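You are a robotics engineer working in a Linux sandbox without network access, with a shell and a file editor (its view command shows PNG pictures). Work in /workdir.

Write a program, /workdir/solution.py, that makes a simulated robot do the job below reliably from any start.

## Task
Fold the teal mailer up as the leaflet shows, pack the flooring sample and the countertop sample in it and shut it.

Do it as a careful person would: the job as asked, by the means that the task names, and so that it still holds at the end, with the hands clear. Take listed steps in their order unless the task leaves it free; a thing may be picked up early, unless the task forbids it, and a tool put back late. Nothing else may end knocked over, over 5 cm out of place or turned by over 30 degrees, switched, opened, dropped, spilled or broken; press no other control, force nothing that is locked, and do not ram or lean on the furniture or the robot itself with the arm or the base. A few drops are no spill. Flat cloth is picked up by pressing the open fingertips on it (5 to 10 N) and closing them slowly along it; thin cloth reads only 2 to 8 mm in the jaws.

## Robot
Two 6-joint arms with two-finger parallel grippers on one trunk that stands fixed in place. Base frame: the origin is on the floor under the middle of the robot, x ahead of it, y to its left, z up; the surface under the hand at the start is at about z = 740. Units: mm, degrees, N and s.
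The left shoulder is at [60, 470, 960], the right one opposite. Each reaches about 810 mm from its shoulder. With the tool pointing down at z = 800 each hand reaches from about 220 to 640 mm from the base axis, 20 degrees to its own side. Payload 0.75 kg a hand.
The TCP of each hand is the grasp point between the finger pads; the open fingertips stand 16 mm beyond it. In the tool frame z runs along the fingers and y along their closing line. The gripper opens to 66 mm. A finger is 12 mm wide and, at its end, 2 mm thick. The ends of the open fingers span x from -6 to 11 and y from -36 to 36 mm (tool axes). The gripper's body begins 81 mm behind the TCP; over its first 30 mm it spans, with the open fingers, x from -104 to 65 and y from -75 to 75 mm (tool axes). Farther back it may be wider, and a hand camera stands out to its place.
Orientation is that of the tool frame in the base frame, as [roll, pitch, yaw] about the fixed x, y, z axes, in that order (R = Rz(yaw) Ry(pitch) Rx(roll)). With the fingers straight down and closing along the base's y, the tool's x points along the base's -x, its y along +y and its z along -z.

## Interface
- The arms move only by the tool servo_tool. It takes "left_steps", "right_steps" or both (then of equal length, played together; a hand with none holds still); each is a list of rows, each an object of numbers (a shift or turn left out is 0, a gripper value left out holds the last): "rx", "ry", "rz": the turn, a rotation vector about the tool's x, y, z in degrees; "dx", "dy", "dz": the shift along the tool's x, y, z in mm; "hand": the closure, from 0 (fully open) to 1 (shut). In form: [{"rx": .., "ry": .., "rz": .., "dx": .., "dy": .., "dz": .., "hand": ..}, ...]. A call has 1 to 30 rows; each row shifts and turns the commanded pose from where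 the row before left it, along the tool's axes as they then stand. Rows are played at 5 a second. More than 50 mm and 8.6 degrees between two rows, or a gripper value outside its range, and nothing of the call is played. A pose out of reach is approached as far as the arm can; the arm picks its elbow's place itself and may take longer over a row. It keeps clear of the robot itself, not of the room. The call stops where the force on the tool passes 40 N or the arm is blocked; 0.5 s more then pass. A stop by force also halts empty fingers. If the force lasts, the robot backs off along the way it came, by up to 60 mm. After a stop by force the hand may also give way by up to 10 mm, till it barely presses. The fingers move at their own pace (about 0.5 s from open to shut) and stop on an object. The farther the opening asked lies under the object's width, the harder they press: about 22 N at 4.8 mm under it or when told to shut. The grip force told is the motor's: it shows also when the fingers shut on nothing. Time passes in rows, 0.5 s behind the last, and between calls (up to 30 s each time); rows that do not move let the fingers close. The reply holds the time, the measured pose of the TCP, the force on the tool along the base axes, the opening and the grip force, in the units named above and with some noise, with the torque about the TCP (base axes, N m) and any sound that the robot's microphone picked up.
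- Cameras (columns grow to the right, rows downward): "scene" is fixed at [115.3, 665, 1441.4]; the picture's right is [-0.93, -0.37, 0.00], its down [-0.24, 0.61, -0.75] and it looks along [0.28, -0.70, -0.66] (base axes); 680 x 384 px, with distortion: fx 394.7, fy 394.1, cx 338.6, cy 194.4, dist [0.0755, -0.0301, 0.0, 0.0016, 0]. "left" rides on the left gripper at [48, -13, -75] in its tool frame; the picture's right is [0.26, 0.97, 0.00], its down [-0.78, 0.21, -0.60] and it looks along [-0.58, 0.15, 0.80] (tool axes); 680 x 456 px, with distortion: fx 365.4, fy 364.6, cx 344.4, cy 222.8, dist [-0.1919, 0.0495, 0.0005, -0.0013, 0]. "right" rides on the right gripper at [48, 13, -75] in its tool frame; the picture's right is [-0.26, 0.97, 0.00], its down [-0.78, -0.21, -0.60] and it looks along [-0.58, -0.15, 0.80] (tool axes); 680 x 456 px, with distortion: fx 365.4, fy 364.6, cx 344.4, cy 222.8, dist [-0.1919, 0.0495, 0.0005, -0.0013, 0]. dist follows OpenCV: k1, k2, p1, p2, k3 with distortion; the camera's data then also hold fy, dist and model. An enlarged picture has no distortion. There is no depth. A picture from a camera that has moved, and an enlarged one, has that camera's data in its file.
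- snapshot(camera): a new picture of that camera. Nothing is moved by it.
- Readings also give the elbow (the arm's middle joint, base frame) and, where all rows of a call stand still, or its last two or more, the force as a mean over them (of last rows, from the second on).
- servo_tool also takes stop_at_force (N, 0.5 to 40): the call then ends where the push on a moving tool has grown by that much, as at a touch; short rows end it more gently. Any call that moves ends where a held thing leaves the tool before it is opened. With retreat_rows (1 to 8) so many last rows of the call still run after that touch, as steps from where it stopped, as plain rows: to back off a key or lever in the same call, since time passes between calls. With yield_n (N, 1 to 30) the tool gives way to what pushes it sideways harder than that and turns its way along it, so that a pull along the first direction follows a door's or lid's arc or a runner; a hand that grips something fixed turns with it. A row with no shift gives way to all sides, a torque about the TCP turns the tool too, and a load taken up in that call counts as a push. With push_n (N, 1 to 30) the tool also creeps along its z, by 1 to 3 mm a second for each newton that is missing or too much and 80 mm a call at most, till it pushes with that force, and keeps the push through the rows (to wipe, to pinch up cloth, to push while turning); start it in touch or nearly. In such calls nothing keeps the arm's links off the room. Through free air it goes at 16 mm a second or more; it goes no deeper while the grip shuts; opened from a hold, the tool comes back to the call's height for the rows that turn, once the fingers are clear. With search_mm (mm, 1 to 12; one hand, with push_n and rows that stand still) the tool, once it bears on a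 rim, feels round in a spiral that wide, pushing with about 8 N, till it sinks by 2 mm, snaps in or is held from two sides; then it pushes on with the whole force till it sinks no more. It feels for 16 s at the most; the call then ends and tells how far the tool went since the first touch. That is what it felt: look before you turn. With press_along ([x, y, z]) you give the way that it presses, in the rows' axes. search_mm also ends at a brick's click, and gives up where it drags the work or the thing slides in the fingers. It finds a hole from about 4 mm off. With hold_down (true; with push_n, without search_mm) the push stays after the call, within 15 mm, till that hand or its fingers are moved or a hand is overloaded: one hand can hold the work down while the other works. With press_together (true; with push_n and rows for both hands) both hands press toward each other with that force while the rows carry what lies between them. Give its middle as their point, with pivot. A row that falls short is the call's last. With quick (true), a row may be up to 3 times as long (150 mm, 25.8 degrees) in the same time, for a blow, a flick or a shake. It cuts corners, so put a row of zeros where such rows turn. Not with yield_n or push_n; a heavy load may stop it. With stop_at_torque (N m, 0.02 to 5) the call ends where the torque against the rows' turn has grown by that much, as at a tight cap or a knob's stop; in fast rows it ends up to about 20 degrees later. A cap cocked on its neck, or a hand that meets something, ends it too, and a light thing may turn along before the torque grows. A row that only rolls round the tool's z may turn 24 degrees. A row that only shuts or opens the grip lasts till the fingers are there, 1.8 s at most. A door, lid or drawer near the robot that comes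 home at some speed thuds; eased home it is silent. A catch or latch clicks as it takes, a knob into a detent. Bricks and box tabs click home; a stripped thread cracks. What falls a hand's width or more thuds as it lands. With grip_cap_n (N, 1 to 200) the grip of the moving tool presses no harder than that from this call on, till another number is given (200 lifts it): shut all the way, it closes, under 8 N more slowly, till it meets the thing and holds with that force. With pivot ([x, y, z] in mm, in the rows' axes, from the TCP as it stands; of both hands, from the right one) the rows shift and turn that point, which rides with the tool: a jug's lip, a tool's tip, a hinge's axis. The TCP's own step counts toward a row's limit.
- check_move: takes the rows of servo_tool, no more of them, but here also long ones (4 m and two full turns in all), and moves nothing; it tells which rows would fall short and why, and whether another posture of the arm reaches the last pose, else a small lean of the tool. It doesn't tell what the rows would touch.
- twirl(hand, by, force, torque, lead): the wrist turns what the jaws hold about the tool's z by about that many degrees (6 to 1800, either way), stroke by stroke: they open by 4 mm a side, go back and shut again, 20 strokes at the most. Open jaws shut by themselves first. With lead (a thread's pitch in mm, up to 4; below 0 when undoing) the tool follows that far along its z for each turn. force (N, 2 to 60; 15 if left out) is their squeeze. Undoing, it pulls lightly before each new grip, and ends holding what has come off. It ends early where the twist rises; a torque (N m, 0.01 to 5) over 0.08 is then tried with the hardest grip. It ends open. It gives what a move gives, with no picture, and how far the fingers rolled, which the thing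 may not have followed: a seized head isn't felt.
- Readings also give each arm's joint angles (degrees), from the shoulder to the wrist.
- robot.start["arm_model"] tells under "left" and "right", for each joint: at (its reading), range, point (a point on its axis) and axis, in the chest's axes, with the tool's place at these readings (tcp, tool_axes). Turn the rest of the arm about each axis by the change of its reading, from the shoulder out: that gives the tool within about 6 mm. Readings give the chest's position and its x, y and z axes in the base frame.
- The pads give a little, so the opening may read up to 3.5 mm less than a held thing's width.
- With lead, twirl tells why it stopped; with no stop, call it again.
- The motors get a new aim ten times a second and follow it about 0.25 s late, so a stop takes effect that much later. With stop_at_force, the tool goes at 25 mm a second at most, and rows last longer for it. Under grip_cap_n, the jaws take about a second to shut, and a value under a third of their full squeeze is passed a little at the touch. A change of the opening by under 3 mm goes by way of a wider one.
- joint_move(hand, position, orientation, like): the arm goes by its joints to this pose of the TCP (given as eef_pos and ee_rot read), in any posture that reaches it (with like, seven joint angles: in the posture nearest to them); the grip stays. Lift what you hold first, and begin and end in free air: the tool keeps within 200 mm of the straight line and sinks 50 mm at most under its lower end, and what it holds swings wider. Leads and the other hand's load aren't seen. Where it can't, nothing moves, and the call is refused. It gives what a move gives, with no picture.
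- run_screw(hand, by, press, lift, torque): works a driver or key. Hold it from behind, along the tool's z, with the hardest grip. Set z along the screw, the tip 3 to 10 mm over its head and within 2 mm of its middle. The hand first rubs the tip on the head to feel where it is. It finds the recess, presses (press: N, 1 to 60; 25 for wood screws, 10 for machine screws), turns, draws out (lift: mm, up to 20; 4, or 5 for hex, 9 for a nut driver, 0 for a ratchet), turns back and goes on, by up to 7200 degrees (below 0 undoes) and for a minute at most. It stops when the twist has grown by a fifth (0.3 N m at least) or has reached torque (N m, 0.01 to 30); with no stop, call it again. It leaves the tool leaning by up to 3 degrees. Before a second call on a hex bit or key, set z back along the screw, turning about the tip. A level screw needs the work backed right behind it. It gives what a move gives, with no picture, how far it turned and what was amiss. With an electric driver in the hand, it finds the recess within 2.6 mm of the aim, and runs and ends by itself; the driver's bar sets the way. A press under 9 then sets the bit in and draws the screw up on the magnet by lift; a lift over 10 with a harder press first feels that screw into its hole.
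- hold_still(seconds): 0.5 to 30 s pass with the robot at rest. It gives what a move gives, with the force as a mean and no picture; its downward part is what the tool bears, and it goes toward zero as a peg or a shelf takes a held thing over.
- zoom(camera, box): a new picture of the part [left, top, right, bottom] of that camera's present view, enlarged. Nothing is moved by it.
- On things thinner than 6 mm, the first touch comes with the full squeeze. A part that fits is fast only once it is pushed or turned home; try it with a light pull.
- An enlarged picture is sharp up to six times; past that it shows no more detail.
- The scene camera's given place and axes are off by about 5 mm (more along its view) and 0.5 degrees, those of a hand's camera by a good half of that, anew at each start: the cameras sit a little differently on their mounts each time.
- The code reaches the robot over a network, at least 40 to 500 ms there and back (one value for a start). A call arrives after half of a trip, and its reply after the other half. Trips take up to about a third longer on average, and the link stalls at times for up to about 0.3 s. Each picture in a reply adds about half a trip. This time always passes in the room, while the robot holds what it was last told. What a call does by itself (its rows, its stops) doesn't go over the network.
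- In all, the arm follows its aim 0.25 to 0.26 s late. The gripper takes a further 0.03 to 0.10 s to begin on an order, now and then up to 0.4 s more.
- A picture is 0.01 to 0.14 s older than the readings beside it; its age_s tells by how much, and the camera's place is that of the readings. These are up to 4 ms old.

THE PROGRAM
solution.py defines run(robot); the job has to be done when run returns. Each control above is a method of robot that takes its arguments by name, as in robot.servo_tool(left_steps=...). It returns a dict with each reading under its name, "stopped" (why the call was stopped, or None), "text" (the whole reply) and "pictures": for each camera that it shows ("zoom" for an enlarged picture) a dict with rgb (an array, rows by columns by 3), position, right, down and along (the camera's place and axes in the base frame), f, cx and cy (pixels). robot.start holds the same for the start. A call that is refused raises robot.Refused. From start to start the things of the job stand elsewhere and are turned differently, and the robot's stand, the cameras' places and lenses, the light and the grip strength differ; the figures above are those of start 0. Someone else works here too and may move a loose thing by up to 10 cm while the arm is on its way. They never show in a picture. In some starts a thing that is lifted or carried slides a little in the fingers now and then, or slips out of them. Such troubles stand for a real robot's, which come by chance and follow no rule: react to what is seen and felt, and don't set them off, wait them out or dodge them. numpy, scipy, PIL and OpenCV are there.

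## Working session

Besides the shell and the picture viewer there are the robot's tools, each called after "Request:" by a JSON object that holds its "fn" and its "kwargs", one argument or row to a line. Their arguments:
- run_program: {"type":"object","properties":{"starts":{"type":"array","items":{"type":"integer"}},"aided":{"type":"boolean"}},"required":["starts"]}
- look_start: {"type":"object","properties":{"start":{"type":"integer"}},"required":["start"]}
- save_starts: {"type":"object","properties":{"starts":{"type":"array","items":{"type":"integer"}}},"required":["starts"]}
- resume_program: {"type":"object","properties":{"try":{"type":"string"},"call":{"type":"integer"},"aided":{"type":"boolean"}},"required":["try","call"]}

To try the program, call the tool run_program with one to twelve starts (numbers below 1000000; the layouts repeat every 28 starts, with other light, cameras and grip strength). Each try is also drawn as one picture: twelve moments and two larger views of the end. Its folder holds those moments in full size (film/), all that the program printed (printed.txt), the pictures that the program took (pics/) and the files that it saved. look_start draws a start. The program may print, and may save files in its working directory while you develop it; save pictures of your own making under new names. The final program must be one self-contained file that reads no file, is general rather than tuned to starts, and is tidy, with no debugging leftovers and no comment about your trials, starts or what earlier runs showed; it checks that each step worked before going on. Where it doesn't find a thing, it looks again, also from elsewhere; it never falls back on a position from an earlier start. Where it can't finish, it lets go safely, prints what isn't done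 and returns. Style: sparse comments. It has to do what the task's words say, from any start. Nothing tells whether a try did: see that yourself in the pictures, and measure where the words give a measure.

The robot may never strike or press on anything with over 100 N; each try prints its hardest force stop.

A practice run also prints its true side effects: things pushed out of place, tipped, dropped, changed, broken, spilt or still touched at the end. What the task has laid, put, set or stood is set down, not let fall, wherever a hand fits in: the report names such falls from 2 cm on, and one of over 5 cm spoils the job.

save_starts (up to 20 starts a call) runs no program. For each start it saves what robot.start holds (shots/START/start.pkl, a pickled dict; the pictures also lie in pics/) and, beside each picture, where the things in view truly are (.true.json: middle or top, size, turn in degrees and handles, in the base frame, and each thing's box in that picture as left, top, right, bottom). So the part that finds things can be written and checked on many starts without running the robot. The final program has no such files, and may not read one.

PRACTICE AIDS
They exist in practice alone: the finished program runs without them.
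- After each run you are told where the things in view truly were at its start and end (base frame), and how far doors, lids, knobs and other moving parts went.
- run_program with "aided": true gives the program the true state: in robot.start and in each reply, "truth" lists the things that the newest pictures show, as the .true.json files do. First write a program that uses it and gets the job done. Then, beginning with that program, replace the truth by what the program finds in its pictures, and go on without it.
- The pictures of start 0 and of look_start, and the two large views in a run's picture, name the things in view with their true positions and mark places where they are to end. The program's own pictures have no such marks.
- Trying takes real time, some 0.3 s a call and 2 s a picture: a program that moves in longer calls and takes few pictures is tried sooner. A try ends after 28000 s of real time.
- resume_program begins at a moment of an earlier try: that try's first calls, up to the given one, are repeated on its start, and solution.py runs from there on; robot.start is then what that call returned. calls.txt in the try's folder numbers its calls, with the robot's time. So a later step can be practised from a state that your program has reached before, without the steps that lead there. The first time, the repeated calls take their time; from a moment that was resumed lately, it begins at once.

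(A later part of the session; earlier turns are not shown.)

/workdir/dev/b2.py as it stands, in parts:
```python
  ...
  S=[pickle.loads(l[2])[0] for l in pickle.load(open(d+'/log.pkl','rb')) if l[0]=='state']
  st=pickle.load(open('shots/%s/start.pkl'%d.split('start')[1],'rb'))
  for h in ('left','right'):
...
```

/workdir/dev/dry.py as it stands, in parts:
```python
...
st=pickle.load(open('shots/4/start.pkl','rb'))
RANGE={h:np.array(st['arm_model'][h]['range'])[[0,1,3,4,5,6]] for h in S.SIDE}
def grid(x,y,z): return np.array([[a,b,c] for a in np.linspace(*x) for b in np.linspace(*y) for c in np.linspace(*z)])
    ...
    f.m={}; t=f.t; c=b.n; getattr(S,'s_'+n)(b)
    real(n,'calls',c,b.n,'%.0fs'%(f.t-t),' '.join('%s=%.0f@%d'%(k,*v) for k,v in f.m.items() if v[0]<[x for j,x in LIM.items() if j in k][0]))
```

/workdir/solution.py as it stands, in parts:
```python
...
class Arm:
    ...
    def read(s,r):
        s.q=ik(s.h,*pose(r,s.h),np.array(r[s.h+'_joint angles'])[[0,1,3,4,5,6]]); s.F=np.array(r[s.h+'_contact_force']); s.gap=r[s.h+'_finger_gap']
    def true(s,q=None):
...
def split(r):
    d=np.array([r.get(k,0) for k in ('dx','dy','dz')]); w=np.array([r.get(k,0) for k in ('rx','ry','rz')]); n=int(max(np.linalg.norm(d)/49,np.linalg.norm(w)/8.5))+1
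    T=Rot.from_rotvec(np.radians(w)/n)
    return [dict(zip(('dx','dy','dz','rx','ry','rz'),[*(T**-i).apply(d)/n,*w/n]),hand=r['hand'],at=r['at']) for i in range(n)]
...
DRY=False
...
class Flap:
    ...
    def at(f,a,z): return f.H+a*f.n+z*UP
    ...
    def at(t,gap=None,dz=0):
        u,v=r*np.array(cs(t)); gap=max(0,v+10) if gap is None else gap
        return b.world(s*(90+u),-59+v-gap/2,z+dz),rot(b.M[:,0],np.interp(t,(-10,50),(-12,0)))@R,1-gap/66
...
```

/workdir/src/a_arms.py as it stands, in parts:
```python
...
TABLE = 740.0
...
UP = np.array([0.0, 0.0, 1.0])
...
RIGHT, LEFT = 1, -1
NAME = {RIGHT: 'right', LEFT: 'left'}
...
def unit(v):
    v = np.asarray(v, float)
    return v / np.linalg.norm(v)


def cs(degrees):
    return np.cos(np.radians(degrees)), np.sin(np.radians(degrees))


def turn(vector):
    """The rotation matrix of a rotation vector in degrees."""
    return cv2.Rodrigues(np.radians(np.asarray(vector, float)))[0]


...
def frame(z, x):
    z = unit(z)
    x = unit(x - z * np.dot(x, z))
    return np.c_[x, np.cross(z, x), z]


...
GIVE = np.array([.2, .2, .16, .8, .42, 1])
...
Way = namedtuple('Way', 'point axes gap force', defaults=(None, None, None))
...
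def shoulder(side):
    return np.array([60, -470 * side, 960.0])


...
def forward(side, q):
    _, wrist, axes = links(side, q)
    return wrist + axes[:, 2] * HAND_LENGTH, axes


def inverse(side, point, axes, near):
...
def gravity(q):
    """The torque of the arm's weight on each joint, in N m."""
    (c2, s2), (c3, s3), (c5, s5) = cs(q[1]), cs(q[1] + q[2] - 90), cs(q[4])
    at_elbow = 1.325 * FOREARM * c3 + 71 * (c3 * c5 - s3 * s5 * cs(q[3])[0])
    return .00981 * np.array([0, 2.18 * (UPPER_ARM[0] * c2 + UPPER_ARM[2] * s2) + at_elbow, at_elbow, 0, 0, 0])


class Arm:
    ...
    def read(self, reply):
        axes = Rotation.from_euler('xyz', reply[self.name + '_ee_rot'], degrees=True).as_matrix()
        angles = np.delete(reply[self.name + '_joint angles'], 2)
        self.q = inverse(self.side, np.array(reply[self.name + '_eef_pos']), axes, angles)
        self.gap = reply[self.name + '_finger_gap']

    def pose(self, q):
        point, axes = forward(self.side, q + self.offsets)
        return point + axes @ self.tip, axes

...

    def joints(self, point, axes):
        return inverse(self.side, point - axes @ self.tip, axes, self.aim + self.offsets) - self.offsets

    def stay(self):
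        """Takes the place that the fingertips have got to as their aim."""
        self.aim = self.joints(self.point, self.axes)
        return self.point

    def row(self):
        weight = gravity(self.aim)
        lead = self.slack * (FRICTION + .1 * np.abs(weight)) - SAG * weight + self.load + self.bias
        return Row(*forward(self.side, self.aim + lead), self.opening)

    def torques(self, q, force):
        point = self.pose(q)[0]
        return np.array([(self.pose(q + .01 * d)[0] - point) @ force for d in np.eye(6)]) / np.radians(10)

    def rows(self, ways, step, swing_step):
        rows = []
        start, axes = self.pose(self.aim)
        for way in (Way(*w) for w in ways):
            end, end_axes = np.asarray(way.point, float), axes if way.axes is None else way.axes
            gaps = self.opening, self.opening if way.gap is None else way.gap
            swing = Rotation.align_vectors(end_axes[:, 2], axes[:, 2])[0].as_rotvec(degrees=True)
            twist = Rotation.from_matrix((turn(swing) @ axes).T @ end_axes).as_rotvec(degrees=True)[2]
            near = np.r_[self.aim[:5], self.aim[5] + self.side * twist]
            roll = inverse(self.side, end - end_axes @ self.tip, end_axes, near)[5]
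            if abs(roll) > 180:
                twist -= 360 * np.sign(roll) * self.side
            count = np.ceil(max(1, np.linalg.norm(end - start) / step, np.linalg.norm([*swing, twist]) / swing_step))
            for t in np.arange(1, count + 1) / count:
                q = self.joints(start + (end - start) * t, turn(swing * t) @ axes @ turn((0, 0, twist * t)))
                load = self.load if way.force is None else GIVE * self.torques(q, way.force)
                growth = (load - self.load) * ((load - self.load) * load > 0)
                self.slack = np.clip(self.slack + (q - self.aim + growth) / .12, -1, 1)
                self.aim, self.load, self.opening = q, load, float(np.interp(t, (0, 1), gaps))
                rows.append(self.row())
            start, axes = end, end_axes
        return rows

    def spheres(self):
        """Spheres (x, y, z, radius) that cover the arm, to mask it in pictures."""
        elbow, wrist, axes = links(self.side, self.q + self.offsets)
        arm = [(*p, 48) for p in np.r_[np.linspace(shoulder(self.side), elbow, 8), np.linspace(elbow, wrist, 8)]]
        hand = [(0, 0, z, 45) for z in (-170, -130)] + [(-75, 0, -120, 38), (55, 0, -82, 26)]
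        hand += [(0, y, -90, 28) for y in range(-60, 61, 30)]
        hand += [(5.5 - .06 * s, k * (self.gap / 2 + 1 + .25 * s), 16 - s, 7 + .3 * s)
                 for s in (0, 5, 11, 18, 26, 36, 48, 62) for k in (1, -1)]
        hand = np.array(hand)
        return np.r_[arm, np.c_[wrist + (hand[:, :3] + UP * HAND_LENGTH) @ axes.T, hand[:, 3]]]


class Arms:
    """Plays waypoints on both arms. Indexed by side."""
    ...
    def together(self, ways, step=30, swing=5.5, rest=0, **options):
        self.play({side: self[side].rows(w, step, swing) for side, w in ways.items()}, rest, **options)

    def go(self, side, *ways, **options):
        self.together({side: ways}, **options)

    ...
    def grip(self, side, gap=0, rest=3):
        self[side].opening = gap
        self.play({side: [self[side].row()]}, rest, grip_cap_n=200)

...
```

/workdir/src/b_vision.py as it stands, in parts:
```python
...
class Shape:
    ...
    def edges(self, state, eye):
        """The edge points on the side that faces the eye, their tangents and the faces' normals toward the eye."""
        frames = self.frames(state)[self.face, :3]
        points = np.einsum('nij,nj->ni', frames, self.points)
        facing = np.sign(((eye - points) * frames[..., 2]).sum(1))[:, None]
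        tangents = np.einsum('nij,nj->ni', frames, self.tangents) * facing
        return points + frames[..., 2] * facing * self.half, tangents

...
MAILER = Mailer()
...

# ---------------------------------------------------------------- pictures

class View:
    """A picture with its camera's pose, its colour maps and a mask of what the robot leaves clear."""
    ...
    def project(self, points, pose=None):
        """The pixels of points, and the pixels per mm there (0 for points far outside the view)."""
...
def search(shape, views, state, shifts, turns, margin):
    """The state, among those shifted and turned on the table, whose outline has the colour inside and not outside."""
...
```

```bash
cd /workdir && cat > src/c_sight.py <<'E'


# ---------------------------------------------------------------- keeping track of the mailer

SCENE = 0
AHEAD = np.array([1.0, 0, 0])
# How far off a camera's mount (mm, degrees) and an arm's joints (degrees) may be.
CAMERA_SPREAD = {SCENE: np.array([5, 5, 9, .5, .5, .5]),
                 LEFT: np.array([3, 3, 3, .35, .35, .35, 1.5, 1.5, 1.5, 3, 3, 3])}
CAMERA_SPREAD[RIGHT] = CAMERA_SPREAD[LEFT]


def outward(side):
    return np.array([0.0, -side, 0])


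def leaning(toward, degrees, camera):
    """Fingers down, the hand leaning over toward one direction, its camera on the side of another."""
    c, s = cs(degrees)
    return frame(-c * UP - s * unit(toward), np.asarray(camera, float))


class Sight:
    """The cameras' calibration and the mailer's state as last seen."""

    def __init__(self, robot):
        self.robot, self.arms = robot, Arms(robot)
        self.calibration = {camera: np.zeros(len(spread)) for camera, spread in CAMERA_SPREAD.items()}
        self.state = np.r_[320, -20, TABLE, 0, 0, -90, np.zeros(len(MAILER.index))]
        self.scene = None

    def view(self, camera, picture=None):
        if picture is None:
            name = NAME.get(camera, 'scene')
            picture = self.robot.snapshot(camera=name)['pictures'][name]
        return View(picture, self.arms, camera, self.calibration[camera])

    def zoomed(self, points):
        """The scene camera's view, enlarged around the points."""
        pixels = self.scene.project(points)[0]
        low = np.clip(pixels.min(0) - 12, 0, np.array(self.scene.clear.shape[::-1]) - 60)
        high = np.clip(pixels.max(0) + 12, low + 50, np.array(self.scene.clear.shape[::-1]) - 1)
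        box = [int(k) for k in (*low, *high)]
        return self.view(SCENE, self.robot.zoom(camera='scene', box=box)['pictures']['zoom'])
E
cat > dev/over.py <<'E'


# ================= development overlay =================
import pickle,time,traceback
np.set_printoptions(precision=1,suppress=True,linewidth=200)
LOG=[]; DRY=False
def thing(T,name):
    for t in T or []:
        if t['name']==name: return t
SHORT={'front wall':'front','back wall':'back','lid':'lid','tuck flap':'tuck'}
for s_,w_ in NAME.items(): SHORT.update({w_+' front ear':('front ear',s_),w_+' back ear':('back ear',s_),w_+' outer wall':('outer',s_),w_+' wall top':('rim',s_),w_+' inner wall':('inner',s_),w_+' lid wing':('wing',s_)})
def tag(k): return k[0] if isinstance(k,str) else 'LR'[k[1]>0]+''.join(w[0] for w in k[0].split())
class Spy:
    """counts calls, keeps the newest truth, hides it from the program"""
    def __init__(s,robot):
        s.r=robot; s.start=robot.start; s.Refused=robot.Refused; s.n=0; s.t=robot.start.get('t',0); s.T={}; s.job=None; s.see(robot.start)
    def see(s,r):
        s.t=r.get('t',s.t)
        if r.get('truth'): s.T={t['name']:t for t in r['truth']}
    def __getattr__(s,name):
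        def call(**k):
            r=getattr(s.r,name)(**k); s.n+=1; s.see(r)
            if r.get('stopped') and 'held thing' not in r['stopped']: print('  !!',s.n,r['stopped'])
            if r.get('heard'): print('  heard',s.n,r['heard'])
            if s.job and name in('snapshot','zoom') and not DRY:
                p=dict(next(iter(r['pictures'].values()))); p['rgb']=cv2.imencode('.jpg',p['rgb'],[1,95])[1]
                LOG.append(('pic',s.n,k['camera'],p,{h:(a.q.copy(),a.gap,a.slack.copy()) for h,a in s.job.arms.arm.items()},s.job.state.copy(),{k:v.copy() for k,v in s.job.calibration.items()},s.T))
            return r
        return call
    def angles(s):
        m=s.T.get('teal mailer'); A={SHORT[n[12:]]:t['now'] for n,t in s.T.items() if n[12:] in SHORT and 'now' in t}
        return ('M%d,%d,%d/%d/%d '%(*m['centre'],m['yaw'],m['tilt']) if m else '')+' '.join(sorted('%s=%.0f'%(tag(k),v) for k,v in A.items() if abs(v)>.5))
def run(robot):
    t0=time.time(); spy=Spy(robot)
    try: main(spy)
    except Exception as e: print('CRASH',repr(e),[(f.name,f.lineno) for f in traceback.extract_tb(e.__traceback__)][2:])
    finally: print('real',round(time.time()-t0),'calls',spy.n,'t',round(spy.t)); pickle.dump(LOG,open('log.pkl','wb'))
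E
cat > dev/x1.py <<'E'
def main(robot):
    j=Sight(robot); robot.job=j; A=j.arms
    V=[j.view(k,robot.start['pictures'][NAME.get(k,'scene')]) for k in (0,-1,1)]; j.scene=V[0]
    j.state=search(MAILER,V,j.state,grid(120,180,12),range(-54,55,6),12); c=np.array([np.clip(j.state[0],290,340),np.clip(j.state[1],-50,50),740])
    X=AHEAD; at=lambda s,x,y,z:c+x*X+y*outward(s)+z*UP
    home=lambda s:(at(s,0,200,170),leaning(outward(s),0,outward(s)),66)
    A.together({s:[home(s)] for s in NAME},rest=2); j.zoomed(MAILER.edges(j.state,j.scene.eye)[0]); j.view(1); j.view(-1)
    for s in NAME:
        o=outward(s)
        for p,R in (((-50,70,60),(o,0,o)),((10,60,160),(o,15,-X)),((50,130,60),(o,0,-X)),((0,230,80),(o,45,-X)),((70,80,90),(-X,35,-X)),((60,90,140),(o,60,-o)),((-30,30,110),(o,28,-o)),((20,100,130),(o,10,X+o)),((150,80,130),(o,25,X))):
            A.go(s,(at(s,*p),leaning(*R)),rest=2); j.view(s)
        A.go(s,(at(s,40,260,170),home(s)[1]),rest=2); j.view(s)
    j.zoomed(MAILER.edges(j.state,j.scene.eye)[0])
E
cat > dev/dry2.py <<'E'
"""python3 dev/dry2.py [start]: run solution.py on a kinematic fake; prints the least margins per step"""
import sys,pickle,numpy as np,builtins
sys.path.insert(0,'.'); import solution as S
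from scipy.spatial.transform import Rotation as Rot
st=pickle.load(open('shots/%s/start.pkl'%(sys.argv[1:] or ['4'])[0],'rb'))
RANGE={s:np.delete(np.array(st['arm_model'][h]['range']),2,0) for s,h in S.NAME.items()}
def grid(x,y,z): return np.array([[a,b,c] for a in np.linspace(*x) for b in np.linspace(*y) for c in np.linspace(*z)])
BODY=np.r_[grid((-18,21,3),(-75,75,9),(-105,-72,3)),grid((-104,-38,4),(-25,25,3),(-140,-100,2)),grid((40,65,2),(-10,10,2),(-92,-68,2)),grid((-40,40,3),(-35,35,3),(-230,-111,5))]
FING=np.array([[x*t+5.5*(1-t),s*(33+30*t),16-68*t] for t in np.linspace(0,1,8) for x in(-25,31) for s in(1,-1)])
LIM=dict(reach=25,dq=5,lim=12,q5=15,low=35,plate=20,hands=35,row=0,far=20)
class Fake:
    class Refused(Exception): pass
    def __init__(s): s.start=dict(st); s.cmd=None; s.m={}; s.t=0; s.t0=0; s.cap=False
    def note(s,k,v):
        if v<s.m.get(k,(1e9,))[0]: s.m[k]=(v,spy.n+1)
    def attach(s):
        if s.cmd is None: A=spy.job.arms; s.cmd={k:A[k].command[:2] for k in S.NAME}; s.q={k:A[k].q.copy() for k in S.NAME}; s.g={k:0 for k in S.NAME}
    def reply(s):
        s.attach(); r=dict(t=s.t,stopped=None,text='t:',pictures={**st['pictures'],'zoom':st['pictures']['scene']})
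        for k,h in S.NAME.items():
            p,R=S.forward(k,s.q[k]); r[h+'_eef_pos']=p; r[h+'_ee_rot']=Rot.from_matrix(R).as_euler('xyz',degrees=True); r[h+'_joint angles']=np.insert(s.q[k],2,0); r[h+'_contact_force']=np.zeros(3); r[h+'_finger_gap']=66*(1-s.g[k]) if s.g[k]<1 else 60. if s.cap else 2.
        return r
    def servo_tool(s,left_steps=None,right_steps=None,**kw):
        s.attach(); s.cap=kw.get('grip_cap_n',200)<20; W={k:w for k,w in ((-1,left_steps),(1,right_steps)) if w}; s.t+=.7
        for i in range(len(next(iter(W.values())))):
            s.t+=.2
            for k,w in W.items():
                h=S.NAME[k][0]; r=w[i]; p,R=s.cmd[k]; d=np.array([r[x] for x in ('dx','dy','dz')]); t=np.array([r[x] for x in ('rx','ry','rz')])
                s.note('row',min(50-np.linalg.norm(d),(8.6-np.linalg.norm(t))*5))
                p=p+R@d; R=R@S.turn(t); s.cmd[k]=(p,R); s.g[k]=r['hand']; a=spy.job.arms[k]
                s.note(h+'reach',603-np.linalg.norm(p-R[:,2]*199.8-S.shoulder(k)))
                q=S.inverse(k,p,R,s.q[k]); s.note(h+'dq',25-np.abs(q-s.q[k]).max()); lim=np.minimum(q-RANGE[k][:,0],RANGE[k][:,1]-q); s.note(h+'lim%d'%(lim.argmin()+1),lim.min()); s.note(h+'q5',abs(q[4]))
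                g=S.gravity(q); q=q+S.SAG*g-a.slack*(S.FRICTION+.1*abs(g))-a.load; P,Q=a.pose(q)
                if P[2]<740: q=a.joints(P+[0,0,740-P[2]],Q)
                s.q[k]=q
            B={}
            for k in S.NAME:
                h=S.NAME[k][0]; p,R=S.forward(k,s.q[k]); B[k]=p+BODY@R.T; s.note(h+'far',610-(B[k][:,0]-.25*(B[k][:,2]-740)).max())
                s.note(h+'low',B[k][:,2].min()-740); p,R=s.cmd[k]; K=p+np.r_[BODY,FING]@R.T; s.note(h+"plate",np.maximum(K[:,0]-175,K[:,2]-830).min())
            s.note('hands',np.linalg.norm(B[1][:,None]-B[-1],axis=2).min())
        return s.reply()
    def joint_move(s,**k): return s.reply()
    def hold_still(s,seconds): s.t+=seconds; return s.reply()
    def zoom(s,**k): return s.reply()
    snapshot=zoom
    def report(s,name):
        builtins.print(name,'..%d %.0fs'%(spy.n,s.t-s.t0),' '.join('%s=%.0f@%d'%(k,*v) for k,v in s.m.items() if v[0]<[x for j,x in LIM.items() if j in k][0])); s.m={}; s.t0=s.t
f=Fake(); spy=S.Spy(f); S.DRY=f; S.RESUME=None; S.print=lambda *a,**k:None; S.main(spy); f.report('end')
E
cat src/a_arms.py src/b_vision.py src/c_sight.py dev/over.py dev/x1.py > solution.py; for n in 4 17 6 19; do python3 dev/dry2.py $n; done
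```

```text
end ..53 124s ldq=-10@37 lq5=11@37 rdq=-4@13 rq5=14@13 rlim6=-130@16 llim6=-136@40
end ..53 124s lreach=23@1 ldq=-4@37 lq5=14@37 rdq=-13@13 rq5=11@13 rlim6=-137@16 llim6=-129@40
end ..53 124s ldq=-25@37 lq5=7@39 rdq=-16@13 rq5=10@15 rlim6=-135@16 llim6=-143@40
end ..53 124s ldq=-19@37 lq5=10@39 rdq=-29@13 rq5=7@15 rplate=16@5 lplate=15@29 rlim6=-143@16 llim6=-136@40
```

```bash
cd /workdir && python3 - <<'E'
s=open('src/a_arms.py').read()
a=s.index("    def rows(self, ways, step, swing_step):"); b=s.index("    def spheres(self):")
s=s[:a]+'''    def path(self, end, end_axes, step, swing_step):
        """Joint angles along a straight line; the wrist rolls the long way round where its range asks for it."""
        start, axes = self.pose(self.aim)
        swing = Rotation.align_vectors(end_axes[:, 2], axes[:, 2])[0].as_rotvec(degrees=True)
        short = Rotation.from_matrix((turn(swing) @ axes).T @ end_axes).as_rotvec(degrees=True)[2]
        paths = []
        for twist in (short, short - 360 * np.sign(short)):
            count = np.ceil(max(1, np.linalg.norm(end - start) / step, np.linalg.norm([*swing, twist]) / swing_step))
            path = [self.aim]
            for t in np.arange(1, count + 1) / count:
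                between = turn(swing * t) @ axes @ turn((0, 0, twist * t))
                path.append(self.joints(start + (end - start) * t, between, path[-1]))
            paths.append(np.array(path[1:]))
            if np.abs(paths[-1]).max() < 174:
                break
        return min(paths, key=lambda path: np.abs(path).max())

    def rows(self, ways, step, swing_step):
        rows = []
        for way in (Way(*w) for w in ways):
            path = self.path(np.asarray(way.point, float), self.axes if way.axes is None else way.axes, step, swing_step)
            gaps = np.linspace(self.opening, self.opening if way.gap is None else way.gap, len(path) + 1)[1:]
            for q, gap in zip(path, gaps):
                load = self.load if way.force is None else GIVE * self.torques(q, way.force)
                growth = (load - self.load) * ((load - self.load) * load > 0)
                self.slack = np.clip(self.slack + (q - self.aim + growth) / .12, -1, 1)
                self.aim, self.load, self.opening = q, load, gap
                rows.append(self.row())
        return rows

'''+s[b:]
s=s.replace('''    def joints(self, point, axes):
        return inverse(self.side, point - axes @ self.tip, axes, self.aim + self.offsets) - self.offsets''','''    def joints(self, point, axes, near):
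        return inverse(self.side, point - axes @ self.tip, axes, near + self.offsets) - self.offsets''').replace("self.joints(self.point, self.axes)","self.joints(self.point, self.axes, self.aim)")
open('src/a_arms.py','w').write(s)
E
sed -i 's/a.joints(P+\[0,0,740-P\[2\]\],Q)/a.joints(P+[0,0,740-P[2]],Q,q)/' dev/dry2.py
sed -i 's/((0,230,80),(o,45,-X)),((70,80,90),(-X,35,-X)),((60,90,140),(o,60,-o)),((-30,30,110),(o,28,-o))/((70,80,90),(-X,25,-X)),((60,170,80),(o+.5*X,45,-X)),((70,90,140),(o+.3*X,60,-X)),((40,90,140),(o,20,-X)),((0,30,110),(o,28,-o-.2*X))/' dev/x1.py
cat src/a_arms.py src/b_vision.py src/c_sight.py dev/over.py dev/x1.py > solution.py; for n in 4 17 6 19; do python3 dev/dry2.py $n; done
```

```text
end ..51 85s 
end ..51 85s lreach=23@1
end ..51 85s 
end ..51 85s rplate=16@5 lplate=15@28
```

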